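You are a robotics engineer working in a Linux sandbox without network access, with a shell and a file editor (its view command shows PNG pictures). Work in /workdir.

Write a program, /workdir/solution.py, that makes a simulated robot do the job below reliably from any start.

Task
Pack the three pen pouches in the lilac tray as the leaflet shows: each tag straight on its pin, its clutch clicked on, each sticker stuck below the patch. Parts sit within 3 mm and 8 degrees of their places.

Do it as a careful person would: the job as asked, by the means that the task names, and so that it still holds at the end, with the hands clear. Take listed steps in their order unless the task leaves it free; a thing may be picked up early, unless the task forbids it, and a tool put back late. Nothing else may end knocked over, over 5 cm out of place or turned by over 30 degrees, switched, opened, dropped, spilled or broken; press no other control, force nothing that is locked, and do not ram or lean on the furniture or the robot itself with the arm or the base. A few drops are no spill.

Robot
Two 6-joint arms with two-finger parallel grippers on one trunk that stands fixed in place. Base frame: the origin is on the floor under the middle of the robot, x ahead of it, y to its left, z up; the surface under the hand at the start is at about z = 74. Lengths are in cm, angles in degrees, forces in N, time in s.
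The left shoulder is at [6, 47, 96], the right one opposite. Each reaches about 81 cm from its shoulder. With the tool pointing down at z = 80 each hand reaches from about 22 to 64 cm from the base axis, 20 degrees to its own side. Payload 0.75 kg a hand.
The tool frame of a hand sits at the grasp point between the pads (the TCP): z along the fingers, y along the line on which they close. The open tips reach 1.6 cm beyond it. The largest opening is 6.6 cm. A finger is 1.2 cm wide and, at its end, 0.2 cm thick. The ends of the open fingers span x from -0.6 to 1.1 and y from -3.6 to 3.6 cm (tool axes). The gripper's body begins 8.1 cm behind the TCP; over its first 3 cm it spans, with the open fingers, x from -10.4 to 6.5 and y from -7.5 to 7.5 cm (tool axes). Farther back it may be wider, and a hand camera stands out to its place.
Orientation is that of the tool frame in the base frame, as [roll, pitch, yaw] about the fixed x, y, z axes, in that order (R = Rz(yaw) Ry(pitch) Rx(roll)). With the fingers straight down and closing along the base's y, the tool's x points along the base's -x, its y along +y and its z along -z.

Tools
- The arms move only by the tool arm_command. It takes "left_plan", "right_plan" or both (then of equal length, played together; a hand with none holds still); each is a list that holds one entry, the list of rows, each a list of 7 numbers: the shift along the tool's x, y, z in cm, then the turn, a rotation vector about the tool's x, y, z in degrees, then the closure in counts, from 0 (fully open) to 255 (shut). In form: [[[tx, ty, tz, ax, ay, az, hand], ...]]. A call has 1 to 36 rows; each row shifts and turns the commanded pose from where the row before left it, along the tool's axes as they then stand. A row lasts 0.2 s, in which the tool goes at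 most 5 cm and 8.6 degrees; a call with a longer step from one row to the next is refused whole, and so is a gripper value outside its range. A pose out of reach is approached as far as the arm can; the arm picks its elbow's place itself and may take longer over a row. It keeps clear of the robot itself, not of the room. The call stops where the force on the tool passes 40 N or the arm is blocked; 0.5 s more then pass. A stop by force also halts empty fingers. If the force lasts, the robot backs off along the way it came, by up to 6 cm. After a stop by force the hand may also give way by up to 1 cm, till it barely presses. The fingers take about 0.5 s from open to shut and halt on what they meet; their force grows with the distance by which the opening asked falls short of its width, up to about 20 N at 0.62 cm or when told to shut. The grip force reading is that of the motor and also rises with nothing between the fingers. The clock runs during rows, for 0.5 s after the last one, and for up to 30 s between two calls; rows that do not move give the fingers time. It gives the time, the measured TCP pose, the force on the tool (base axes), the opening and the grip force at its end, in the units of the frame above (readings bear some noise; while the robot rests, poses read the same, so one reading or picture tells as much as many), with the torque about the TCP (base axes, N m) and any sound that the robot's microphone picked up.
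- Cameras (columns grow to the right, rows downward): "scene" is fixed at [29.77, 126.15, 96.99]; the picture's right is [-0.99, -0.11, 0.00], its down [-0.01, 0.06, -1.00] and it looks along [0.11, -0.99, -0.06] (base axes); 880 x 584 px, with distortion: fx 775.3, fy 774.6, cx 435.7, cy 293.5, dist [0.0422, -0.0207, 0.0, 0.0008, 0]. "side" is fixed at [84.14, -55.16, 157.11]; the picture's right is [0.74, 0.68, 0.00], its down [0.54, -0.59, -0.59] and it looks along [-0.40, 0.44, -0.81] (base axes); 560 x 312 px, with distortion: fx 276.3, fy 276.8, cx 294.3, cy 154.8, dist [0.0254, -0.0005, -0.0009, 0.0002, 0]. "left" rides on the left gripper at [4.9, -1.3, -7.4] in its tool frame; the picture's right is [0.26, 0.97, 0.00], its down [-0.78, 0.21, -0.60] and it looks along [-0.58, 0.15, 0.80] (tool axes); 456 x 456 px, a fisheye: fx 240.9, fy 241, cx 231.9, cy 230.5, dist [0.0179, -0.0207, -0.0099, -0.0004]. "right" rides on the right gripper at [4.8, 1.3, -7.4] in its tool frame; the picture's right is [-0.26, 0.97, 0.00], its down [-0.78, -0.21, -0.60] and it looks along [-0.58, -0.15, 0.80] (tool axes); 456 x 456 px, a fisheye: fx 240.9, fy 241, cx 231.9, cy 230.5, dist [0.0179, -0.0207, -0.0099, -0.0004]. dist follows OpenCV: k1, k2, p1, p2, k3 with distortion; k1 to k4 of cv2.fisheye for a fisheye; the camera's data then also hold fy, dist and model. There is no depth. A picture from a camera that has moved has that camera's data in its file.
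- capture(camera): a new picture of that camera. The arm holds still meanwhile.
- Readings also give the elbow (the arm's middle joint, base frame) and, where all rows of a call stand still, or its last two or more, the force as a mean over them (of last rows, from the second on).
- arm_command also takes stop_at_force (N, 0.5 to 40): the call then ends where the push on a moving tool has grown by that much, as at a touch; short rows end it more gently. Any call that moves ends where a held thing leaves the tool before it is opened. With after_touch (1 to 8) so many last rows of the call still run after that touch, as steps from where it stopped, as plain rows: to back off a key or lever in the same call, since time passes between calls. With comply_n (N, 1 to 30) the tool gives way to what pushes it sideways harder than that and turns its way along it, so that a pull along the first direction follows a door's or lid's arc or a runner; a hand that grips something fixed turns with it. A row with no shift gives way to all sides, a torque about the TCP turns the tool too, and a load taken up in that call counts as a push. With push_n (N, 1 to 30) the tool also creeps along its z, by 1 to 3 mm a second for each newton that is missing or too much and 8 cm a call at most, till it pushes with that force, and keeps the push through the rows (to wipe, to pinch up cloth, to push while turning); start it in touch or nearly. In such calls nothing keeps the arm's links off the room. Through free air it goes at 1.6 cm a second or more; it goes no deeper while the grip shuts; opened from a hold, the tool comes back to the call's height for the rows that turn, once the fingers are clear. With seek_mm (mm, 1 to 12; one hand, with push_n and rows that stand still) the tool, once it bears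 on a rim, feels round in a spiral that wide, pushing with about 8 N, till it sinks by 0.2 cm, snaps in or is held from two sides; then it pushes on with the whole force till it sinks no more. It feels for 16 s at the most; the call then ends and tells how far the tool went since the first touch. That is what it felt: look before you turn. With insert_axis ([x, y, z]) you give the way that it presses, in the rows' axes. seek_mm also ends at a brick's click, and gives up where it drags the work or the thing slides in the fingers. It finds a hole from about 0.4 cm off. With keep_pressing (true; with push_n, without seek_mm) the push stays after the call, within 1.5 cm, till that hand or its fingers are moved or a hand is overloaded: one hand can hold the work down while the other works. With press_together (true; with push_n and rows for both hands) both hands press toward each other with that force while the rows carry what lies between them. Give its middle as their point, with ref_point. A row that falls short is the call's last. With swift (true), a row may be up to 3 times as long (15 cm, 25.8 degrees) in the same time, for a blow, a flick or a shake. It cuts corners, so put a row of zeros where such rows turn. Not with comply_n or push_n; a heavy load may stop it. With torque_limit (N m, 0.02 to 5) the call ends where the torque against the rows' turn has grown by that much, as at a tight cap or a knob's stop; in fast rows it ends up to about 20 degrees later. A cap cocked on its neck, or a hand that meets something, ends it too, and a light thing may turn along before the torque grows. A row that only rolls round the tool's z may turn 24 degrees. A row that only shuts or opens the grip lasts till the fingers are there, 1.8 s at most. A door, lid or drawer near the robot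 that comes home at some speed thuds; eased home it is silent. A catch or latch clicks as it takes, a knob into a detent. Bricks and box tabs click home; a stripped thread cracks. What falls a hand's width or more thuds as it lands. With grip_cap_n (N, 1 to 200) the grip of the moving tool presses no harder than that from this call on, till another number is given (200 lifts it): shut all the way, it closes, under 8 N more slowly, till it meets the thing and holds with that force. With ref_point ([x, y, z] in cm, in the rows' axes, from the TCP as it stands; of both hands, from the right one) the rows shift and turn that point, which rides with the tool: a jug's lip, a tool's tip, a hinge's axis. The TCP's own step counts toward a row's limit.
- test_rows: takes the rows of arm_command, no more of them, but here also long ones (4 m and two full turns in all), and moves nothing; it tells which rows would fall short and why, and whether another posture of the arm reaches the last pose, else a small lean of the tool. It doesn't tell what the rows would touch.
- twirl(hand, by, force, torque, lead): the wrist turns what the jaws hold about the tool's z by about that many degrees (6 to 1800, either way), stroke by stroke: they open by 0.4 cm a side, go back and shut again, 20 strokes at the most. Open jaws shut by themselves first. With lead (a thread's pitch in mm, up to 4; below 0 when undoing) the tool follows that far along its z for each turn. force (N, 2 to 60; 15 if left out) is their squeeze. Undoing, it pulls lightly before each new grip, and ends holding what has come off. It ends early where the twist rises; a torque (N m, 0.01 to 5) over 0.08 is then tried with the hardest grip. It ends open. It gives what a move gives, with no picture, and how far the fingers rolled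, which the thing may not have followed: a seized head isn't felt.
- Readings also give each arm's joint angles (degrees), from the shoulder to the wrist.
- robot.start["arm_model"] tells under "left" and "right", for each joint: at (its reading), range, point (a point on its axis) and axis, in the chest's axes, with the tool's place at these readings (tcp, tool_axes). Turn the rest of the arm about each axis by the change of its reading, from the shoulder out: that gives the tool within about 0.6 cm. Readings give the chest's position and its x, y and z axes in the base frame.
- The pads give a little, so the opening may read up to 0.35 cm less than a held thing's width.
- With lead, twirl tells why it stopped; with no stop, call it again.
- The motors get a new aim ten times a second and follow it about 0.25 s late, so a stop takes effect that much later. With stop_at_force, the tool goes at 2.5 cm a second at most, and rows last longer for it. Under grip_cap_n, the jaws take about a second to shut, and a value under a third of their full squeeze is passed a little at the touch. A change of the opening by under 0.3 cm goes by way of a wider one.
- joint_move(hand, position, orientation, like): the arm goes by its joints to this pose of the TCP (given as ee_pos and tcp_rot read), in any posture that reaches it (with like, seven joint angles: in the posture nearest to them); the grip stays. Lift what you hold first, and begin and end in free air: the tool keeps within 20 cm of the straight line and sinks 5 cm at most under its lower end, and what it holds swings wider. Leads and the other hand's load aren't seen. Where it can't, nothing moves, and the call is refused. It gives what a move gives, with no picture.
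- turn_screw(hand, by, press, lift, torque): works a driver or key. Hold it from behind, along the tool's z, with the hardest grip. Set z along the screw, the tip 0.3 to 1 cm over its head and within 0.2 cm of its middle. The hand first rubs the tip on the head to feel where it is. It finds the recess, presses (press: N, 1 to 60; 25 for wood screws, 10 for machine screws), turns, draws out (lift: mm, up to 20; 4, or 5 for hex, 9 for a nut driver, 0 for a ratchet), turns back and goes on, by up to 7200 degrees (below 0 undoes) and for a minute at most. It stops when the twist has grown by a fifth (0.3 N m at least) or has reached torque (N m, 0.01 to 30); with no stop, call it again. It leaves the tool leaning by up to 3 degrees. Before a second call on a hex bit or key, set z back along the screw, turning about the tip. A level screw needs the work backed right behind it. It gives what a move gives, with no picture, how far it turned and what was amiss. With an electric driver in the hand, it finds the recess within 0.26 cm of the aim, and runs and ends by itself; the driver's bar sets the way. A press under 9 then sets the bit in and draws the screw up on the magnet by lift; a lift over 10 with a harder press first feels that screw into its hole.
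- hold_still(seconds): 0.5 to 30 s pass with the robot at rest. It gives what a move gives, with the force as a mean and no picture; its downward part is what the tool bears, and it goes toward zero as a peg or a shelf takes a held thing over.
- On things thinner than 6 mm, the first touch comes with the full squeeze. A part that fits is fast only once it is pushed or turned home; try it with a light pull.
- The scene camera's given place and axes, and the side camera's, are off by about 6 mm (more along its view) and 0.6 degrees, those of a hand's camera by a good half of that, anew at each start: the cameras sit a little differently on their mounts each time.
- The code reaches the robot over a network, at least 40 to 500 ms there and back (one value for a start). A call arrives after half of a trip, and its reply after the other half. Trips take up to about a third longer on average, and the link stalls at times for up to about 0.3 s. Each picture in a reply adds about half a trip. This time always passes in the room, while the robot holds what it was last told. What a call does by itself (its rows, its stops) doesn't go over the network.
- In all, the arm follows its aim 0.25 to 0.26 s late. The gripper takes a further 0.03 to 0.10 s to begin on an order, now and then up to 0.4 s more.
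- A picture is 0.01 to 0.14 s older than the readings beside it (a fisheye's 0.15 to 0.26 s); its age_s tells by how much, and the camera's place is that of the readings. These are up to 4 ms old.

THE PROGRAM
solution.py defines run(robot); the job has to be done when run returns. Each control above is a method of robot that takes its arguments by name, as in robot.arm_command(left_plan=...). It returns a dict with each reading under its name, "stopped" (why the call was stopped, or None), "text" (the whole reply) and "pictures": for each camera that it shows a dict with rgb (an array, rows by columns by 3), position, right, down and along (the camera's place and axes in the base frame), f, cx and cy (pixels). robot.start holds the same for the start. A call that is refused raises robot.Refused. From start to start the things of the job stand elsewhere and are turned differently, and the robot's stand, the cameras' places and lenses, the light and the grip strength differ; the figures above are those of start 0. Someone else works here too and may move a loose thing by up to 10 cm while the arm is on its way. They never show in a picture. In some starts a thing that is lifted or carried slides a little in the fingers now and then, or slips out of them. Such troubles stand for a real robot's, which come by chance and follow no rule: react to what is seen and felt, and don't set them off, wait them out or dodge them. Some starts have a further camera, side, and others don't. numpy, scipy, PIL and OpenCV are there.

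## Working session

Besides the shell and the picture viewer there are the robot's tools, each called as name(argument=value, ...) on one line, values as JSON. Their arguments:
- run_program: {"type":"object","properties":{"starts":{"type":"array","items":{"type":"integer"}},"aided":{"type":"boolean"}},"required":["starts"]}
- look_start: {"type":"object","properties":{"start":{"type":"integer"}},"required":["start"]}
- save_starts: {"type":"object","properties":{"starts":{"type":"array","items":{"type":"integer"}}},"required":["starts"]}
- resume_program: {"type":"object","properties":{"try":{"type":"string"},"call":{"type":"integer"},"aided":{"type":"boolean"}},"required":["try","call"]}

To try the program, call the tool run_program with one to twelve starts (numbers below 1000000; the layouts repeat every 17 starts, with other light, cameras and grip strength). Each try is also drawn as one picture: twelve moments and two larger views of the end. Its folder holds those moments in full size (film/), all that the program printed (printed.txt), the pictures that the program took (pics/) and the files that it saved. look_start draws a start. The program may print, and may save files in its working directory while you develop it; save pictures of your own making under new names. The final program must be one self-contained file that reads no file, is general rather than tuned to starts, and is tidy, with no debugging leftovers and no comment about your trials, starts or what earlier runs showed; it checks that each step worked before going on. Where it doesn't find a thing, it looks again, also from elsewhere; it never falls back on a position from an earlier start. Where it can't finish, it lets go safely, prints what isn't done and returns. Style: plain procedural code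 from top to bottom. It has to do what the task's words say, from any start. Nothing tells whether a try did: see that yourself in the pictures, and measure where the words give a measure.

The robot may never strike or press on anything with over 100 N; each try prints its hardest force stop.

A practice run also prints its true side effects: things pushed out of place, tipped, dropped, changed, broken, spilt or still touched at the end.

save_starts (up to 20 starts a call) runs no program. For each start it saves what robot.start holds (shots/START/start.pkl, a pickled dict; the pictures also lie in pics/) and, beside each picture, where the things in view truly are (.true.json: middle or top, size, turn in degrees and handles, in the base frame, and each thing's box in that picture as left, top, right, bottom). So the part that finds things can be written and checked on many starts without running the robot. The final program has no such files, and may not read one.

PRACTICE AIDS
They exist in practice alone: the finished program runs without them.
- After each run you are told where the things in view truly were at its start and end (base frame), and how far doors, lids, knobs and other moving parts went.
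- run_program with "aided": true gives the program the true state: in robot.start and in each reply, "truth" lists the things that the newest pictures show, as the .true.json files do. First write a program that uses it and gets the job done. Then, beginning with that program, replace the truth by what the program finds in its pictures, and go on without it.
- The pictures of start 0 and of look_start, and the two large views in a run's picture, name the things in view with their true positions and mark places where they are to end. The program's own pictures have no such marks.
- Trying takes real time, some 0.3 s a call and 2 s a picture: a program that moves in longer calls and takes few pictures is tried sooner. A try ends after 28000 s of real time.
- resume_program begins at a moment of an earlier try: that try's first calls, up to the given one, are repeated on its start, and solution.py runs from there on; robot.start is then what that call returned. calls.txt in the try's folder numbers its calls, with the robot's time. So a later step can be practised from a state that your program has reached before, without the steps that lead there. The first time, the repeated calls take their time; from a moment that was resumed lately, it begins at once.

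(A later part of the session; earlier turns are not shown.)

```bash
cd /workdir; cat src/00_head.py src/10_frames.py src/20_arm.py src/30_motion.py
```

```text
"""Pack three pen pouches in the tray, then give each its tag, its clutch and its sticker.

Lengths are in cm and angles in radians.  The world frame is the tray's frame as first seen:
its origin is the middle of the tray's top, x points away from the robot and z up.  Each arm's
true pose is learnt from its hand camera's views of the tray, and every grasp and placement is
aimed from close pictures and checked afterwards.
"""
from contextlib import suppress
from itertools import product
from types import SimpleNamespace

import cv2
import numpy as np
from scipy.optimize import least_squares
from scipy.spatial.transform import Rotation

DEG = np.pi / 180
HANDS = ("right", "left")
ORIGIN = np.zeros(3)


# ---------------------------------------------------------------- frames

def frame(position=(0, 0, 0), rotation=None):
    pose = np.eye(4)
    pose[:3, 3] = position
    if rotation is not None:
        pose[:3, :3] = rotation
    return pose


def about_x(angle):
    c, s = np.cos(angle), np.sin(angle)
    return np.array([[1, 0, 0], [0, c, -s], [0, s, c]])


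def about_y(angle):
    c, s = np.cos(angle), np.sin(angle)
    return np.array([[c, 0, s], [0, 1, 0], [-s, 0, c]])


def about_z(angle):
    c, s = np.cos(angle), np.sin(angle)
    return np.array([[c, -s, 0], [s, c, 0], [0, 0, 1]])


def twist(six):
    """The pose for a shift and a rotation vector."""
    return frame(six[:3], cv2.Rodrigues(np.array(six[3:6], float))[0])


def turn_between(a, b):
    """The rotation vector, in world axes, that takes pose a to pose b."""
    return Rotation.from_matrix(b[:3, :3] @ a[:3, :3].T).as_rotvec()


def inverse(pose):
    return frame(-pose[:3, :3].T @ pose[:3, 3], pose[:3, :3].T)


def apply(pose, points):
    return np.asarray(points, float) @ pose[:3, :3].T + pose[:3, 3]


def shifted(pose, shift):
    return frame(pose[:3, 3] + shift, pose[:3, :3])


def raised(pose, height):
    return shifted(pose, (0, 0, height))


def level(position, yaw=0.0):
    return frame(position, about_z(yaw))


def yaw_of(pose):
    return np.arctan2(pose[1, 0], pose[0, 0])


def tilt_of(pose):
    return np.arccos(np.clip(pose[2, 2], -1, 1))


def wrapped(angle):
    return (angle + np.pi) % (2 * np.pi) - np.pi


def pointing(position, yaw=0.0, pitch=0.0):
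    """A tool pose with the fingers down, leaning by pitch toward the heading yaw."""
    return frame(position, about_z(yaw) @ about_y(np.pi - pitch))


def backed(pose, distance):
    """A tool pose drawn back along its fingers."""
    return pose @ frame((0, 0, -distance))


def six_of(pose):
    return np.r_[pose[:3, 3], cv2.Rodrigues(pose[:3, :3])[0].ravel()]


def apart(a, b):
    """How far two poses lie from each other, seen from above."""
    return np.hypot(*(a[:2, 3] - b[:2, 3]))


# ---------------------------------------------------------------- arm model

JOINTS = [0, 1, 3, 4, 5, 6]
FINGERTIP = (0.35, 0, 1.6)            # the point between the ends of the fingers, from the TCP
# Spread of an arm's unknowns: joint zeros; sag of shoulder, elbow and wrist; camera mount; base.
ERROR_SPREAD = np.r_[np.array([1.5, 1.0, 1.0, 4.0, 4.0, 2.0, 0.4, 0.3, 0.2]) * DEG,
                     0.5, 0.5, 0.8, [0.6 * DEG] * 3, [2.5] * 3, [0.4 * DEG, 0.4 * DEG, 2 * DEG]]
MOUNT, BASE = slice(9, 15), slice(15, 21)
# How far a joint's command leads the joint when it moves down and when it moves up.
SLACK = np.array([[-0.28, -1.55, -0.3, -0.1, -0.3, -0.2], [0.28, 0.15, 0.45, 0.1, -0.1, 0.2]]) * DEG
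SLACK_DOUBT = np.array([0.3, 1.5, 1.0, 0.4, 0.4, 0.4]) * DEG
TIGHTEST = np.array([180, 180, 151, 180, 180, 180]) * DEG   # bent any more, the elbow brings the hand against its own arm
STRAIGHTEST = 16 * DEG                                    # bent any less, the elbow locks
TRAY_GUESS = np.array([46, -12, 76.5])                    # where, in the base frame, the search for the tray begins


def new_arm(robot, hand):
    start = robot.start
    model = start["arm_model"][hand]
    points = np.array(model["point"])[JOINTS]
    at = np.array(model["at"])[JOINTS] * DEG
    upper = points[2] - points[1]
    arm = SimpleNamespace(
        robot=robot, hand=hand, side=np.sign(model["axis"][0][2]),
        shoulder=points[1] + start["chest position"], upper=np.linalg.norm(upper),
        bend=np.arctan2(np.hypot(*upper[:2]), upper[2]) - at[1],
        fore=np.linalg.norm(points[4] - points[2]), wrist=np.linalg.norm(model["tcp"] - points[4]),
        limits=np.array(model["range"])[JOINTS].T * DEG, slack=SLACK.copy(), closure=0, drag=4.0, load=[], heard="",
        errors=np.zeros(len(ERROR_SPREAD)), base=frame(-TRAY_GUESS), sightings=[], fingers_seen=False)
    take_readings(arm, start)
    arm.aim = arm.q.copy()
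    arm.mount = inverse(forward(arm, arm.q)) @ stated_camera(start["pictures"][hand])
    arm.tips = inverse(arm.mount) @ frame(FINGERTIP)
    arm.meant = tip_pose(arm)[:3, :3]
    arm.view = view_of(arm, start["pictures"][hand])
    return arm


def forward(arm, q):
    """The TCP's pose in the base frame for the joint angles q."""
    swing = about_z(arm.side * q[0])
    a, b = q[1] + arm.bend, q[1] + q[2]
    wrist = arm.shoulder + swing @ (arm.upper * np.sin(a) + arm.fore * np.sin(b), 0,
                                    arm.upper * np.cos(a) + arm.fore * np.cos(b))
    axes = swing @ about_y(b) @ about_z(arm.side * q[3]) @ about_y(q[4]) @ about_z(arm.side * q[5])
    return frame(wrist + arm.wrist * axes[:, 2], axes)


def backward(arm, pose):
    """The joint angles for TCP poses in the base frame, or for the nearest ones within reach."""
    x, y, z = np.moveaxis(pose[..., :3, 3] - arm.wrist * pose[..., :3, 2] - arm.shoulder, -1, 0)
    span = np.clip(np.sqrt(x * x + y * y + z * z), 5, (arm.upper + arm.fore) * np.cos(STRAIGHTEST / 2))
    swing, lean = np.arctan2(y, x), np.arctan2(np.hypot(x, y), z)
    upper = lean - np.arccos((arm.upper ** 2 + span ** 2 - arm.fore ** 2) / (2 * arm.upper * span)) - arm.bend
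    fore = lean + np.arccos((arm.fore ** 2 + span ** 2 - arm.upper ** 2) / (2 * arm.fore * span))
    east, north, up = np.moveaxis(pose[..., :3, :3], (-2, -1), (0, 1))
    ahead, aside = np.cos(swing) * east + np.sin(swing) * north, np.cos(swing) * north - np.sin(swing) * east
    across, along = np.cos(fore) * ahead - np.sin(fore) * up, np.sin(fore) * ahead + np.cos(fore) * up
    return np.stack([arm.side * swing, upper, fore - upper, arm.side * np.arctan2(aside[2], across[2]),
                     np.arccos(np.clip(along[2], -1, 1)), arm.side * np.arctan2(along[1], -along[0])], axis=-1)


def jacobian(arm, q):
    pose = forward(arm, q)
    columns = []
    for step in np.eye(6) * 1e-5:
        near = forward(arm, q + step)
        spin = near[:3, :3] @ pose[:3, :3].T
        columns.append(np.r_[near[:3, 3] - pose[:3, 3], spin[2, 1], spin[0, 2], spin[1, 0]] / 1e-5)
    return np.array(columns).T


def sharpened(arm, q, read, turn_error):
    """Blend rounded joint angles with a finer reading of the TCP's pose."""
    pose = forward(arm, q)
    weight = np.repeat([1 / 0.012, 1 / turn_error], 3)
    slope = jacobian(arm, q) * weight[:, None]
    miss = np.r_[read[:3, 3] - pose[:3, 3], turn_between(pose, read)] * weight
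    return q + np.linalg.solve(slope.T @ slope + np.eye(6) / 0.001 ** 2, slope.T @ miss)


def take_readings(arm, reply):
    axes = Rotation.from_euler("xyz", reply[arm.hand + "_tcp_rot"], degrees=True).as_matrix()
    arm.q = sharpened(arm, np.array(reply[arm.hand + "_joint angles"])[JOINTS] * DEG,
                      frame(reply[arm.hand + "_ee_pos"], axes), 0.001)
    arm.opening = reply[arm.hand + "_opening"]
    arm.force = np.array(reply.get(arm.hand + "_mean force", reply[arm.hand + "_wrist_force"]))
    arm.heard += str(reply.get("heard") or "")


def joint_errors(arm, q, errors):
    """What has to be added to the read joint angles to get the true ones."""
    upper, fore, roll, nod = q[..., 1] + arm.bend, q[..., 1] + q[..., 2], arm.side * q[..., 3], q[..., 4]
    sag = errors[8] + 0.25 * DEG
    return errors[:6] + np.stack([0 * nod,
                                  errors[6] * (np.sin(upper) + 0.6 * np.sin(fore) - 1.3),
                                  errors[7] * (np.sin(fore) - 1),
                                  -sag * arm.side * np.sin(fore) * np.sin(roll) * np.sin(nod),
                                  sag * (np.cos(fore) * np.sin(nod) + np.sin(fore) * np.cos(roll) * np.cos(nod)),
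                                  0 * nod], axis=-1)


def camera_pose(arm, q=None, errors=None):
    """The hand camera's true pose in the world."""
    q = arm.q if q is None else q
    errors = arm.errors if errors is None else errors
    return (twist(errors[BASE]) @ arm.base @ forward(arm, q + joint_errors(arm, q, errors))
            @ arm.mount @ twist(errors[MOUNT]))


def tip_pose(arm, q=None):
    """The true pose, in the world, of the point between the fingertips."""
    return camera_pose(arm, q) @ arm.tips


def joints_for(arm, tip):
    """The joint readings at which the fingertips are at this world pose."""
    q = backward(arm, inverse(twist(arm.errors[BASE]) @ arm.base) @ tip
                 @ inverse(arm.mount @ twist(arm.errors[MOUNT]) @ arm.tips))
    return q - joint_errors(arm, q - arm.errors[:6], arm.errors)


def strain(arm, tip):
    """A cost for reaching poses: it grows toward a stretched elbow and the joints' stops, and is endless beyond."""
    q = joints_for(arm, tip)
    room = 2.5 * np.minimum(q - arm.limits[0], np.minimum(arm.limits[1], TIGHTEST) - q).min(axis=-1)
    ease = np.minimum(room, np.minimum(q[..., 2] - arm.bend - 14 * DEG, 2 * q[..., 4] - 20 * DEG)) / DEG
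    twisted = (q[..., 3] / (90 * DEG)) ** 2 + (q[..., 5] / (140 * DEG)) ** 2
    return np.where(ease < 5, np.inf, (np.maximum(0, 26 - ease) / 12) ** 2 + twisted)


def heading(arm, place):
    """The direction from the arm's shoulder to a place."""
    x, y, _ = place - apply(arm.base, arm.shoulder)
    return np.arctan2(y, x)


# ---------------------------------------------------------------- motion

def play(arm, aims, closure=None, still=2, **options):
    """Lead the arm through joint commands, one row each, and read where it has come to rest."""
    closures = np.broadcast_to(arm.closure if closure is None else closure, len(aims) + still)
    rows, pose = [], forward(arm, arm.aim)
    for aim in aims:
        following = forward(arm, aim)
        step = inverse(pose) @ following
        rows.append([*step[:3, 3], *Rotation.from_matrix(step[:3, :3]).as_rotvec(degrees=True)])
        pose = following
    rows = np.column_stack([rows + [[0] * 6] * still, closures]).astype(float).tolist()
    for first in range(0, len(rows), 36):
        reply = arm.robot.arm_command(**{arm.hand + "_plan": [rows[first:first + 36]]}, **options)
        take_readings(arm, reply)
        stopped = reply["stopped"] or any("out of reach" in name for name in reply)
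        if stopped:
            break
    arm.closure = closures[-1]
    if stopped:
        arm.aim = arm.q.copy()
    elif len(aims):
        arm.aim = np.array(aims[-1])
    return not stopped


def in_rows(arm, corners, step):
    """Cut a path through joint space into rows no longer than step, with a soft start and stop."""
    path = np.vstack([corners[:1]] + [np.linspace(a, b, 7)[1:] for a, b in zip(corners[:-1], corners[1:])])
    poses = [forward(arm, q) for q in path]
    needs = [max(np.linalg.norm(b[:3, 3] - a[:3, 3]) / step, np.linalg.norm(turn_between(a, b)) / (7 * DEG),
                 np.abs(change[:3]).max() / (1.5 * step * DEG), np.abs(change).max() / (9 * DEG)) + 1e-6
             for a, b, change in zip(poses[:-1], poses[1:], np.diff(path, axis=0))]
    marks = np.r_[0, np.cumsum(needs)]
    count = int(marks[-1]) + 4
    speeds = np.minimum(1, (np.minimum(np.arange(count), np.arange(count)[::-1]) + 0.5) / 3)
    reached = np.cumsum(speeds) / speeds.sum() * marks[-1]
    return list(np.stack([np.interp(reached, marks, column) for column in path.T], axis=1))


def learn_slack(arm, before):
    """A joint that has just moved shows where that edge of its slack lies.

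    A lead far outside the usual slack means that the robot's command isn't where it was taken to be.
    """
    lead = np.clip(arm.aim - arm.q, SLACK[0] - SLACK_DOUBT, SLACK[1] + SLACK_DOUBT)
    moved, width = arm.q - before, SLACK[1] - SLACK[0]
    low = np.clip(arm.slack[0], lead - width, lead)
    low = np.where(moved > 0.1 * DEG, lead - width, np.where(moved < -0.1 * DEG, lead, low))
    arm.aim, arm.slack = arm.q + lead, np.array([low, low + width])


def follow(arm, path, step=3.0):
    """Move through joint positions, with the slack of each joint that moves taken up."""
    corners, before, q, lead = [arm.aim], arm.q, arm.q, arm.slack.mean(axis=0)
    for following in np.clip(path, arm.limits[0] + 0.5 * DEG, arm.limits[1] - 0.5 * DEG):
        before, q = q, following
        lead = np.where(np.abs(q - before) < 0.012 * DEG, lead, np.where(q > before, arm.slack[1], arm.slack[0]))
        corners.append(q + lead)
    arrived = play(arm, in_rows(arm, corners, step))
    if arrived:
        learn_slack(arm, np.where((arm.q - before) * (q - before) > 0, before, arm.q))
    return arrived


def go(arm, *tips, step=3.0):
    arm.meant = tips[-1][:3, :3]
    return follow(arm, [joints_for(arm, tip) for tip in tips], step)


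def rise(arm, height):
    """Lift the fingertips straight up, turned as they are; the joints' slack is taken up first."""
    path = joints_for(arm, np.array([raised(tip_pose(arm), lift) for lift in (0, 0.05, height / 3, height * 2 / 3, height)]))
    return follow(arm, arm.q + path[1:] - path[0], 1.0)


def slide(arm, *shifts, still=2):
    """Shift the commanded pose without turning it; small turns would jolt the wrist."""
    pose, aims = forward(arm, arm.aim), []
    for shift in shifts:
        count = max(1, round(np.linalg.norm(shift) / 0.4))
        aims += [backward(arm, shifted(pose, np.multiply(shift, (k + 1) / count))) for k in range(count)]
        pose = shifted(pose, shift)
    return play(arm, aims, still=still)


def place_of(arm, point=ORIGIN):
    """Where a point that rides with the fingertips is."""
    return apply(tip_pose(arm), point)


def sink_to(arm, height, point=ORIGIN, push=4.0, step=0.6, within=0.12, still=2):
    """Lower a point that rides with the fingertips to a height; False if it meets something or stalls first."""
    lefts = [np.inf] * 10
    for _ in range(40):
        lefts.append(place_of(arm, point)[2] - height)
        if lefts[-1] < within:
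            return True
        before = arm.q
        if (lefts[-11] - lefts[-1] < 0.25 or not slide(arm, (0, 0, -np.clip(0.85 * lefts[-1], 0.2, step)), still=still)
                or arm.force[2] > arm.drag + push):
            break
        if arm.force[2] < arm.drag + 0.7:
            learn_slack(arm, before)
    return False


def home_in(arm, goal, point=ORIGIN, tolerance=0.15, tries=7):
    """Bring a point that rides with the fingertips onto a goal in free air, from above.

    The joints stick, so a small miss can't be corrected in place: the hand draws back and comes in
    again the same way, with its command shifted by what was missed.  On the way down it feels how
    much of the force reading is the joints' own drag.
    """
    aside = about_z(heading(arm, goal))[:, 1]
    goal = goal + 0.04 * aside                    # the arm's swing creeps on a little the way it came
    for attempt in range(tries):
        shift = (goal - place_of(arm, point)) * (1 if attempt < 2 else 0.6) + (0, 0, 0.15)
        if not slide(arm, (0, 0, shift[2] + 2), shift * (1, 1, 0) + 0.9 * aside, -0.9 * aside - (0, 0, 0.8), (0, 0, -1.2)):
            return False
        arm.drag = np.clip(arm.force[2], arm.drag if attempt else 2, 5)
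        if not sink_to(arm, goal[2], point, within=0.3):
            return False
        miss = goal - place_of(arm, point)
        if np.hypot(*miss[:2]) < tolerance + 0.012 * attempt and miss[2] < 0.25:
            break
    return np.hypot(*miss[:2]) < tolerance + 0.15


def closure_for(opening):
    return np.clip(np.round(255 * (1 - opening / FULL_OPENING)), 0, 255)


def set_fingers(arm, opening, squeeze=20):
    return play(arm, [], closure_for(opening), still=6, grip_cap_n=squeeze)
```

```bash
cd /workdir; cat src/60_things.py src/70_kinds.py
```

```text
# ---------------------------------------------------------------- the things' shapes

# A pouch's, tag's or sticker's frame lies in the middle of its top, with x toward the pin or the hole.
# A clutch's frame lies in its middle, with z toward its dome.  A blank is a sticker that lies with its white back up.
POCKETS = {"red": -8.0, "blue": 0.0, "black": 8.0}         # the leaflet's order across the tray; the pins lie at the far end
POUCH_HALF, POUCH_HEIGHT, PIN_HEIGHT = (8.25, 2.6), 3.2, 0.92
PIN_AT, PATCH_AT, STICKER_AT = 6.2, -0.4, -5.1
HOLE_AT, TAG_THICKNESS, STICKER_THICKNESS = 1.28, 0.1, 0.3
FOOT = np.array([0, 0, -0.65])
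TURNED_OVER = frame((0, 0, -POUCH_HEIGHT), about_x(np.pi))

POUCH_HULL = np.vstack([oblong(0, 0, z, POUCH_HALF[0] - inset, POUCH_HALF[1] - inset, 1.5 - inset)[1::3]
                        for inset, drop in ((0.7, 0), (0.43, 0.05), (0.2, 0.2), (0.05, 0.43), (0, 0.7))
                        for z in (-drop, drop - POUCH_HEIGHT)])
TAG_HULL = np.vstack([oblong(0, 0, z, 2.73, 2.43, 0.9)[1::3] for z in (0, -TAG_THICKNESS)])
STICKER_HULL = np.vstack([circle(0, 0, z, 1.7)[::2] for z in (-0.03, -STICKER_THICKNESS)])
CLUTCH_HULL = np.vstack([circle(*FOOT, 0.75)]
                        + [circle(0, 0, 0.65 - 0.2 * part ** 2, 0.75 * part) for part in (0.3, 0.6, 0.8, 1)])


def free_arcs(discs, spacing, sign, holes=()):
    """The outline of a union of discs, without what lies in the holes."""
    rows = np.vstack([outline(circle(x, y, 0, radius), spacing, sign) for x, y, radius in discs])
    for x, y, radius in (*discs, *holes):
        rows = rows[np.hypot(rows[:, 0] - x, rows[:, 1] - y) > radius - 0.01]
    return rows


def both_edges(lines, half_width):
    """The two edges of dark lines."""
    across = half_width * lines[:, 3:] @ about_z(np.pi / 2).T
    return np.vstack([np.hstack([lines[:, :3] + sign * across, sign * lines[:, 3:]]) for sign in (1, -1)])


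def leaf_lines():
    """The lines round a tag's four leaves."""
    leaf = np.vstack([(1.2, 0.56, 0), circle(2.03, 1.09, 0, 0.52)[np.r_[54:72, 0:18]],
                      circle(1.53, 1.75, 0, 0.52)[np.r_[70:72, 0:35]], (0.86, 1.15, 0)])
    lines = np.vstack([outline(leaf * (sx, sy, 1), 0.2, sx * sy) for sx in (1, -1) for sy in (1, -1)])
    return lines[np.hypot(lines[:, 0], lines[:, 1]) > 1.8]


PATCH_EDGES = outline(oblong(PATCH_AT, 0, 0, 1.75, 1.75, 0.02), 0.2)
DISC_EDGES = free_arcs([(0, 0, 1.58)], 0.14, -1)
MOON, MOON_BITE = (0.22, 0.06, 0.73), (0.42, -0.28, 0.62)
TAG_PRINT = np.vstack([free_arcs([(0, 0, 1.6)], 0.14, -1, [(HOLE_AT, 0, 0.45)]),
                       free_arcs([MOON], 0.12, 1, [(*MOON_BITE[:2], 0.72)]),
                       [row for row in free_arcs([MOON_BITE], 0.12, -1) if np.hypot(*(row[:2] - MOON[:2])) < 0.6]])
TAG_EDGES = np.vstack([both_edges(leaf_lines(), 0.05), TAG_PRINT])
HUB_EDGES = free_arcs([(0, 0, 0.92)], 0.14, 1)
STICKER_RINGS = np.vstack([HUB_EDGES, free_arcs([(0, 0, 1.56)], 0.14, -1)])
BLANK_EDGES = free_arcs([(0, 0, 1.7)], 0.14, 1)
WORD_GAPS = (51, 103, 181, 193, 252, 282, 342, 357)        # the headings at which the lettering round a sticker breaks off


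# ---------------------------------------------------------------- seeing the things

def fit_patch(view, guess, reach=1.0):
    """A pouch's pose from its white patch alone."""
    seeds = seek_outline(view, view.green, guess, PATCH_EDGES, reach, np.arange(-8, 9, 4) * DEG)
    spread = [0.5, 0.5, 0.5, 0.005, 0.005, 0.1]
    fits = [fit_outline(view, view.green, seed, PATCH_EDGES, spread, (5, 3, 2, 2)) for _, seed in seeds[:2]]
    fits = [fit for fit in fits if fit.share > 0.7 and fit.seen * fit.share > 0.5]
    return max(fits, key=lambda fit: fit.good.sum()).pose if fits else None


def top_colours(view, pose):
    """The colours that show of a pouch's top beside its patch, and those of the patch."""
    return [np.vstack([rgb[valid] for rgb, valid, _ in (plan_view(view, pose @ frame((x, 0, 0)), *half, 0.2) for x in places)])
            for places, half in (((4.5, -4.9), (2.5, 1.7)), ((PATCH_AT,), (1.5, 1.5)))]


def bears_patch(view, pose):
    top, white = top_colours(view, pose)
    return len(top) > 400 and len(white) > 60 and np.median(top[:, 1]) < 0.6 * np.percentile(white[:, 1], 75)


def headline_contrast(view, pose):
    """How much darker than its surroundings the arched headline looks that a patch bears on the pin's side."""
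    across = np.linspace(-1.2, 1.2, 25)
    arches = [np.stack([PATCH_AT + along - 0.1 * across ** 2, across, 0 * across], axis=1) for along in (0.68, 1.0, 1.32)]
    pixels = project(view, apply(pose, arches))
    below, line, above = np.log(sample(view.green, pixels) + 5)
    valid = sample(view.clear, pixels).min(axis=0) > 0.9
    return ((below + above) / 2 - line)[valid].sum() / max(valid.sum(), 1)


def fit_whole_pouch(view, seed, turns, least):
    """A pouch's pose round a patch; the body's outline and the patch's headline tell which way it lies."""
    spread = [0.5, 0.5, 0.8, 0.15, 0.1, 0.1]
    patch = fit_outline(view, view.green, seed, PATCH_EDGES, spread, (4, 3, 2))
    if patch.share < 0.6 or patch.seen < 0.6:
        return None
    fits = []
    for turn in turns:
        pose = patch.pose @ level((PATCH_AT, 0, 0), turn * DEG) @ frame((-PATCH_AT, 0, 0))
        headline = headline_contrast(view, pose)
        for reaches in ((5, 3), (3, 2)):
            edges = np.vstack([PATCH_EDGES, silhouette(view, pose, POUCH_HULL, 0.3, -1)])
            fit = fit_outline(view, view.green, pose, edges, spread, reaches, 5)
            pose = fit.pose
        fits.append((fit.good.sum() + 100 * headline, fit))
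    fit, body = max(fits, key=lambda each: each[0])[1], slice(len(PATCH_EDGES), None)
    sound = fit.good[:len(PATCH_EDGES)].mean() > 0.5 and fit.good[body].sum() > least * fit.visible[body].sum() > 50 * least
    upright = tilt_of(fit.pose) < 45 * DEG and fit.pose[2, 3] > TABLE + POUCH_HEIGHT - 0.7
    return fit.pose if sound and upright and bears_patch(view, fit.pose) else None


def is_fallen(pose):
    return tilt_of(pose) > 50 * DEG


def facing(pose, eye):
    """The cosine of the angle from which an eye sees a thing's top."""
    eye = apply(inverse(pose), eye)
    return eye[2] / np.linalg.norm(eye)


def fit_fallen_pouch(view, pose):
    """The pose of a pouch on its side, from its outline, which doesn't tell its top from its bottom."""
    middle = frame((0, 0, POUCH_HEIGHT / 2))
    pose, hull = pose @ inverse(middle), apply(middle, POUCH_HULL)
    for reaches, roll in (((16, 10), 0.01), ((8, 5), 0.03), ((4, 3), 0.06), ((3, 2), 0.06)):
        edges = silhouette(view, pose, hull, 0.3, -1)
        fit = fit_outline(view, view.green, pose, edges, [1.5, 0.3, 1.5, roll, 0.15, 0.03], reaches, 5)
        pose = fit.pose
    return pose @ middle if fit.share > 0.6 and fit.seen > 0.6 and abs(pose[2, 2]) < 0.6 and pose[2, 3] > TABLE + 2 else None


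def see_pouch(job, view, guess, turns=(0, 180)):
    if is_fallen(guess):
        return fit_fallen_pouch(view, guess)
    yaws = np.arange(-20, 21, 5) * DEG
    seeds = [seed for height in (0, -0.8, 0.8)
             for seed in seek_outline(view, view.green, raised(guess, height), PATCH_EDGES, 2.5, yaws, 0.08)]
    return fit_whole_pouch(view, max(seeds, key=lambda seed: seed[0])[1], turns, 0.35) if seeds else None


def colour_of(view, pose):
    """An upright pouch's colour, from the least glaring parts of its top held against the white of its patch."""
    if is_fallen(pose):
        return None
    top, white = top_colours(view, pose)
    red, green, blue = np.median(top[np.argsort(top[:, 1])[:len(top) // 2]], axis=0) / np.percentile(white, 75, axis=0)
    return "red" if red > max(green + 0.1, blue) else "blue" if blue > green + 0.055 else "black"


def see_tag(job, view, guess):
    fits = []
    for _, seed in seek_outline(view, view.grey, guess, TAG_PRINT, 1.5, np.arange(-42, 43, 6) * DEG)[:1]:
        for _ in range(2):
            rough = fit_outline(view, view.grey, seed, TAG_PRINT, [0.5, 0.5, 0.6, 0.2, 0.25, 0.15], (6, 4, 2), 5)
            seeds = seek_outline(view, view.grey, rough.pose, TAG_EDGES, 0.2, np.arange(-9, 10, 3) * DEG)
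            seed = seeds[0][1] if seeds else rough.pose
            fits.append(fit_outline(view, view.grey, seed, TAG_EDGES, [0.3, 0.3, 0.3, 0.1, 0.1, 0.1], (4, 2, 2), 5))
            seed = fits[-1].pose
    fits = [fit for fit in fits if fit.share > 0.72 and fit.seen > 0.55]
    return min(fits, key=lambda fit: fit.miss).pose if fits else None


def ring_profile(view, pose, inner, outer):
    """How the brightness varies round a sticker's middle, degree by degree, in units of its spread; nought where hidden."""
    angles = np.arange(360) * DEG
    rings = np.multiply.outer(np.linspace(inner, outer, 5), np.stack([np.cos(angles), np.sin(angles), 0 * angles], axis=1))
    pixels = project(view, apply(pose, rings))
    light, valid = np.log(sample(view.grey, pixels) + 5).mean(axis=0), sample(view.clear, pixels).min(axis=0) > 0.9
    light = (light - light[valid].sum() / max(valid.sum(), 1)) * valid
    return light / (light.std() + 1e-9)


def spokes_of(view, pose):
    """The eightfold pattern of a sticker's wheel: a complex number for its strength and its turn."""
    return -np.sqrt(2) * np.mean(ring_profile(view, pose, 0.35, 0.62) * np.exp(8j * np.arange(360) * DEG))


def turned_by_print(view, pose):
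    """A sticker's pose, turned to the nearest spoke, or to another one where its lettering clearly says so."""
    pose = pose @ level(ORIGIN, np.angle(spokes_of(view, pose)) / 8)
    light, gaps = ring_profile(view, pose, 1.04, 1.28), np.add.outer(WORD_GAPS, range(-2, 3))
    darkness, turn = max((-light[(gaps + turn) % 360].mean(), turn) for turn in range(0, 360, 45))
    return pose @ level(ORIGIN, turn * DEG) if darkness > 1.05 else pose


def see_sticker(job, view, guess):
    """A sticker's pose near a guess.  Under glare only its rim shows."""
    for _, seed in seek_outline(view, view.grey, guess, STICKER_RINGS, 1.5)[:2]:
        fit = fit_outline(view, view.grey, seed, STICKER_RINGS, [0.5, 0.5, 0.5, 0.1, 0.1, 0], (4, 3, 2, 2), 5)
        if fit.share > 0.75 and fit.seen > 0.6:
            return turned_by_print(view, fit.pose)
    rim = silhouette(view, guess, STICKER_HULL, 0.14)
    for _, seed in seek_outline(view, view.grey, guess, rim, 1.0)[:1]:
        fit = fit_outline(view, view.grey, seed, rim, [0.5, 0.5, 0.2, 0.02, 0.02, 0], (4, 3, 2))
        glare = plan_view(view, fit.pose, 1, 1, 0.1)[0].mean(axis=2)
        if fit.share > 0.55 and fit.seen > 0.6 and np.median(glare) > 215:
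            return fit.pose
    return None


def see_blank(job, view, guess, reach=1.5):
    """The pose of a plain white disc of a sticker's size."""
    for _, seed in seek_outline(view, view.blue, guess, BLANK_EDGES, reach, cell=0.12)[:4]:
        rim = silhouette(view, seed, STICKER_HULL, 0.14)
        fit = fit_outline(view, view.blue, seed, rim, [0.5, 0.5, 0.4, 0.1, 0.1, 0], (5, 3, 2))
        rgb, valid, _ = plan_view(view, fit.pose, 1, 1, 0.1)
        if fit.share > 0.75 and fit.seen > 0.6 and valid.any() and rgb[valid].min() > 0.75 * rgb[valid].max():
            return fit.pose
    return None


def fit_clutch(view, pose, spread, rounds=((8, 4), (3, 2))):
    bare = altered(view, clear=view.lens)
    for reaches in rounds:
        fit = fit_outline(bare, view.yellow, pose, silhouette(view, pose, CLUTCH_HULL, 0.08), spread, reaches, 1.5)
        pose = fit.pose
    return fit


def clutch_pose(place, tilt, yaw=0.0):
    """A clutch whose dome is tipped from upright by tilt toward the heading yaw."""
    return frame(place, about_z(yaw) @ about_y(tilt))


def contours_of(mask, operation, size):
    cleaned = cv2.morphologyEx(mask, operation, np.ones((size, size)))
    return cv2.findContours(cleaned, cv2.RETR_EXTERNAL, cv2.CHAIN_APPROX_NONE)[0]


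def yellow_contours(view):
    """The outlines of yellow areas, by several standards."""
    red, green, blue = np.moveaxis(blurred(view.rgb, 0.8) + 1, 2, 0)
    for limit in (0.38, 0.54, 0.26):
        mask = np.uint8((blue < limit * green) & (green > 0.64 * red) & (green < 1.35 * red) & (green > 35) & (view.lens > 0))
        yield from contours_of(mask, cv2.MORPH_CLOSE, 3)


def yellow_blobs(job, view):
    """The middles of the yellow things of a clutch's size."""
    places, ground = [], blocks_of(job, []) + [block(pouch.pose, POUCH_HALF) for pouch in things_of(job, POUCH)]
    floors = sorted({each.top for each in ground}, reverse=True)
    for contour in yellow_contours(view):
        moments = cv2.moments(cv2.convexHull(contour))
        if moments["m00"] < 15 or cv2.contourArea(contour) < 0.6 * moments["m00"]:
            continue
        middle = np.array([moments["m10"], moments["m01"]]) / moments["m00"]
        options = np.array([on_level(view, middle, floor + 0.7) for floor in floors])
        place = options[np.argmin(np.abs(heights(ground, options) - floors) > 0.05)]
        width = view.focal[0] * 1.65 / np.linalg.norm(place - view.pose[:3, 3])
        sides = np.array(cv2.minAreaRect(contour)[1]) + 1
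        if (0.6 * width < sides.min() and sides.max() < 1.6 * width and sample(view.clear, middle) > 0.9
                and rays(view, middle)[2] < -0.35 and all(np.linalg.norm(place - other) > 1.2 for other in places)):
            places.append(place)
    return places


def hole_contrast(view, pose):
    """How much darker the middle of a clutch's foot looks than the ring round it."""
    middle, ring = (sample(view.grey, project(view, apply(pose, circle(*FOOT, radius)))) for radius in (0.08, 0.47))
    return 1 - middle.mean() / (np.percentile(ring, 25) + 1)


def rim_contrast(view, pose):
    """How much the brightness changes where a clutch's side meets the end that faces the camera."""
    eye = apply(inverse(pose), view.pose[:3, 3])
    rim, inward = (0.45, -1) if eye[2] > 0 else (FOOT[2], 1)
    near = circle(0, 0, 0, 1) @ eye > 0.7 * np.hypot(*eye[:2])
    end, side = (np.log(sample(view.green, project(view, apply(pose, points[near]))) + 3)
                 for points in (circle(0, 0, rim + 0.08 * (eye[2] > 0), 0.55), circle(0, 0, rim + 0.25 * inward, 0.75)))
    return min(abs(np.median(end - side)), 0.8)


def see_clutch(job, view, guess):
    """A clutch's pose near a guess: upright, upside down or on its side."""
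    places = [place for place in yellow_blobs(job, view) if np.linalg.norm(place - guess[:3, 3]) < 3]
    if not places:
        return None
    place, options = min(places, key=lambda place: np.linalg.norm(place - guess[:3, 3])), []
    for tilt, yaw in [(0, 0), (180, 0)] + [(90, yaw) for yaw in range(0, 360, 30)]:
        middle = on_level(view, project(view, place), place[2] + (0.05 if tilt == 90 else -0.05))
        spread = [0.01, 0.3, 0.3, 0.25, 0.01, 0] if tilt == 90 else [0.3, 0.3, 0.01, 0.01, 0.01, 0]
        fit = fit_clutch(view, clutch_pose(middle, tilt * DEG, yaw * DEG), spread)
        sight = view.pose[:3, 3] - middle
        foot_shows = -fit.pose[:3, 2] @ sight / np.linalg.norm(sight) >= 0.3
        evidence = (0.5 if hole_contrast(view, fit.pose) < 0.25 else -0.5) * foot_shows
        as_guessed = fit.pose[:3, 2] @ guess[:3, 2] > 0.8
        options.append((fit.miss + evidence - 0.3 * rim_contrast(view, fit.pose) - 0.05 * as_guessed, fit))
    fit = min(options, key=lambda option: option[0])[1]
    return fit.pose if fit.share > 0.45 else None


def spot_discs(job, view, reach):
    """The tags and stickers that a picture shows on rails, on the board, on the table or on pouches."""
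    eye, pouches, fits = view.pose[:3, 3], things_of(job, POUCH), []
    for (height, handicap), kind in product(((RAIL + 0.15, 0), (BOARD - 0.3, 0.06), (2.1, 0)), (TAG, STICKER)):
        ring = DISC_EDGES if kind is TAG else HUB_EDGES
        for score, seed in seek_outline(view, view.grey, level((*eye[:2], height)), ring, reach, cell=0.12)[:12]:
            if score < 0.4 or height > 0 and not any(apart(pouch.pose, seed) < 10 for pouch in pouches):
                continue
            if kind is TAG:
                turned = seek_outline(view, view.grey, seed, TAG_PRINT, 0.3, np.arange(0, 360, 10) * DEG)
                seed = turned[0][1] if turned else seed
            for tilt, reaches in ((0.06, (3, 2)), (0.4, (5, 3, 2))):
                fit = fit_outline(view, view.grey, seed, TAG_PRINT if kind is TAG else STICKER_RINGS,
                                  [0.5, 0.5, 0.4, tilt, tilt, 0.15 * (kind is TAG)], reaches, 5)
                least = 0.88 if kind is TAG else 0.95 - 0.3 * min(0.7, abs(spokes_of(view, fit.pose)))
                if fit.share > least and fit.seen > 0.7:
                    fits.append((fit.miss + handicap + tilt / 3, kind, fit.pose))
    found = []
    for _, kind, pose in sorted(fits, key=lambda fit: fit[0]):
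        pixel, sight = project(view, pose[:3, 3]), np.linspace(pose[:3, 3], eye, 40)
        if (all(np.hypot(*(on_level(view, pixel, other[2, 3]) - other[:3, 3])[:2]) > 1.5 for _, other in found)
                and (heights(blocks_of(job, pouches), sight) - sight[:, 2]).max() < 1.3):
            found.append((kind, pose))
    return found


def spot_fallen_pouches(view, reach, upright):
    """The pouches that lie on their sides: dark bars that aren't upright pouches."""
    view, found = altered(view, clear=view.clear.copy()), []
    for pose in upright:
        mask_out(view, apply(pose, POUCH_HULL), 4)
    rgb, valid, places = plan_view(view, level((*view.pose[:2, 3], BOARD + POUCH_HALF[1])), reach, reach, 0.25)
    for limit in (0.4, 0.55):
        dark = np.uint8(valid & (blurred(rgb[..., 1], 1) < limit * np.median(view.rgb[view.clear > 0, 1])))
        for contour in contours_of(dark, cv2.MORPH_OPEN, 4):
            middle, sides, angle = cv2.minAreaRect(np.float32(places[contour[:, 0, 1], contour[:, 0, 0], :2]))
            if 14 < max(sides) < 22 and 3 < min(sides) < 11:
                bar = level((*middle, places[0, 0, 2]), (angle + 90 * (sides[0] < sides[1])) * DEG)
                found.append((POUCH, fit_fallen_pouch(view, bar @ frame((0, -POUCH_HEIGHT / 2, 0), about_x(np.pi / 2)))))
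    return found


def spot_things(job, view):
    """The kind and pose of everything that a picture shows on the table; the leaflet's drawings seem to lie beyond it."""
    eye = view.pose[:3, 3]
    reach = min(28, 1.5 * eye[2] + 3)
    found = [(CLUTCH, level(place)) for place in yellow_blobs(job, view)] + spot_discs(job, view, reach)
    yaws = np.arange(0, 90, 10) * DEG
    for score, seed in seek_outline(view, view.green, level((*eye[:2], 1.4)), PATCH_EDGES, reach, yaws, 0.14)[:6]:
        if score > 0.4:
            found.append((POUCH, fit_whole_pouch(view, seed, (0, 90, 180, 270), 0.5)))
    if job.searches > 1 and not all_known(job, POUCH):
        upright = [pose for kind, pose in found if kind is POUCH and pose is not None]
        found += spot_fallen_pouches(view, reach, upright + [pouch.pose for pouch in things_of(job, POUCH)])
    if job.searches > 1 and not all_known(job, STICKER):
        found += [(BLANK, see_blank(job, view, level((*eye[:2], height)), reach)) for height in (BOARD, 2.3)]
    return [(kind, pose) for kind, pose in found if pose is not None and TABLE - 1 < pose[2, 3] < 6
            and (WORK_AREA[0] - 3 < pose[:2, 3]).all() and pose[1, 3] < WORK_AREA[1, 1] + 3
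            and apply(pose, kind.hull)[:, 0].max() < WORK_AREA[1, 0] + 3
            and np.hypot(*(pose[:2, 3] - eye[:2])) < 1.3 * reach]


# ---------------------------------------------------------------- how each kind of thing is handled

def edge_grip(depth, yaw, pitch):
    """Fingertips that reach depth below the middle of a thin thing and meet its edge squarely."""
    lean = abs(pitch)
    behind, ahead = np.array((11, 20) if pitch >= 0 else (20, 11)) * DEG
    first = -depth * np.tan(lean + behind)
    last = min(depth / np.tan(lean + 1e-3), 0.98 / np.cos(lean) - depth * np.tan(lean - ahead))
    along = np.sign(pitch) * (0.49 * np.cos(lean) - (first + last) / 2)
    return level(ORIGIN, yaw) @ pointing((along, 0, 0.49 * np.sin(lean) - depth), 0, pitch)


def new_kind(name, grips, **facts):
    """The facts about a kind of thing.

    grips: a cost and a fingertip pose in its frame for each; hull, parts: its shape; see: what measures its pose;
    opening, gap, release: how far apart the fingers are before, in and after the grip; width: the readings that count
    as a hold; lead: the point that is aimed; hover, tolerance: at what height and how well it is aimed;
    turns: those after which it looks the same; roll: the sine of how far the hand may lean sideways with it.
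    """
    return SimpleNamespace(name=name, grip_costs=np.array([cost for cost, _ in grips]),
                           grips=np.array([grip for _, grip in grips]), **facts)


TAG_DIAGONALS = (51.3, -51.3, 128.7, -128.7)              # the headings at which the pads meet two leaves' tips squarely
POUCH = new_kind(
    "pouch", [((x / 4) ** 4 + abs(x) / 8, pointing((x, 0, -1.4), yaw * DEG, pitch * DEG))
              for x, yaw, pitch in product((0, -2, 2, -4, 4, -6.2, 6.2), (0, 180), range(-30, 41, 10))]
    + [(abs(x) / 4, frame((0, side, -POUCH_HEIGHT / 2), about_x(-side * 90 * DEG))           # for one that lies on its side
        @ pointing((x, 0, 0), yaw * DEG, pitch * DEG))
       for side, x, yaw, pitch in product((1, -1), (0, -3, 3), (0, 180), range(-30, 41, 10))],
    hull=POUCH_HULL, parts=[(ORIGIN, POUCH_HALF), ((PIN_AT, 0, PIN_HEIGHT), (0.2, 0.2))], see=see_pouch,
    opening=FULL_OPENING, gap=5.1, width=(2.8, 5.5), release=FULL_OPENING,
    lead=ORIGIN, hover=1.8, tolerance=0.11, turns=[0], roll=0.72)
TAG = new_kind(
    "tag", [(cost, raised(edge_grip(depth, yaw * DEG, pitch * DEG), -TAG_THICKNESS / 2))
            for (cost, depth), yaw, pitch in product(((0, 0.45), (4, 0.05)), TAG_DIAGONALS, range(-20, 46, 5))]
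    + [(8, backed(pointing((0, y, 0), yaw * DEG, pitch * DEG), -0.4))        # end to end, for a tag between two pouches
       for y, yaw, pitch in product((1.1, -1.1), (90, -90), range(-30, 71, 10))],
    hull=TAG_HULL, parts=[(ORIGIN, (2.7, 2.4))], see=see_tag,
    opening=FULL_OPENING, gap=5.8, width=(5.15, 6.15), release=FULL_OPENING,
    lead=np.array([HOLE_AT, 0, 0]), hover=1.5, tolerance=0.06, turns=[0], roll=0.45)
CLUTCH = new_kind(
    "clutch", [(0, backed(pointing(ORIGIN, 0, pitch * DEG), -0.12)) for pitch in (*range(-180, 180, 10), 35, 45)]
    + [(3, frame(rotation=about_x(roll * DEG)) @ backed(pointing(ORIGIN), -0.12)) for roll in (90, -90)],
    hull=CLUTCH_HULL, parts=[((0, 0, 0.7), (0.8, 0.8))], see=see_clutch,
    opening=2.7, gap=1.4, width=(1.1, 1.65), release=2.7,
    lead=FOOT, hover=1.4, tolerance=0.045, turns=range(0, 360, 15), roll=0.22)
STICKER = new_kind(
    "sticker", [((np.sin(yaw * DEG) / 0.6) ** 2, raised(edge_grip(0.13, yaw * DEG, pitch * DEG), -STICKER_THICKNESS / 2))
                for yaw, pitch in product(range(-180, 180, 10), range(-20, 46, 5))],
    hull=STICKER_HULL, parts=[(ORIGIN, (1.7, 1.7))], see=see_sticker,
    opening=4.2, gap=3.25, width=(2.95, 3.5), release=3.62,
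    lead=ORIGIN, hover=0.9, tolerance=0.07, turns=[0], roll=0.45)
BLANK = new_kind(
    "blank", [(0, raised(edge_grip(0.13, 0, -35 * DEG), -STICKER_THICKNESS / 2))],
    hull=STICKER_HULL, parts=STICKER.parts, see=see_blank,
    opening=4.2, gap=3.25, width=STICKER.width, release=3.75,
    lead=ORIGIN, hover=0.9, turns=range(0, 360, 10), roll=0.45)
PINCH = new_kind(
    "pinch", [(0, shifted(edge_grip(0.5, 0, pitch * DEG), (3.4, 0, 0.05))) for pitch in range(0, 46, 5)], roll=0.45)
KINDS, DISCS = (POUCH, TAG, CLUTCH, STICKER), (TAG, STICKER, BLANK)
MOUNTS = {"tag": level((PIN_AT - HOLE_AT, 0, TAG_THICKNESS)), "clutch": level((PIN_AT, 0, TAG_THICKNESS - FOOT[2])),
          "sticker": level((STICKER_AT, 0, STICKER_THICKNESS))}
```

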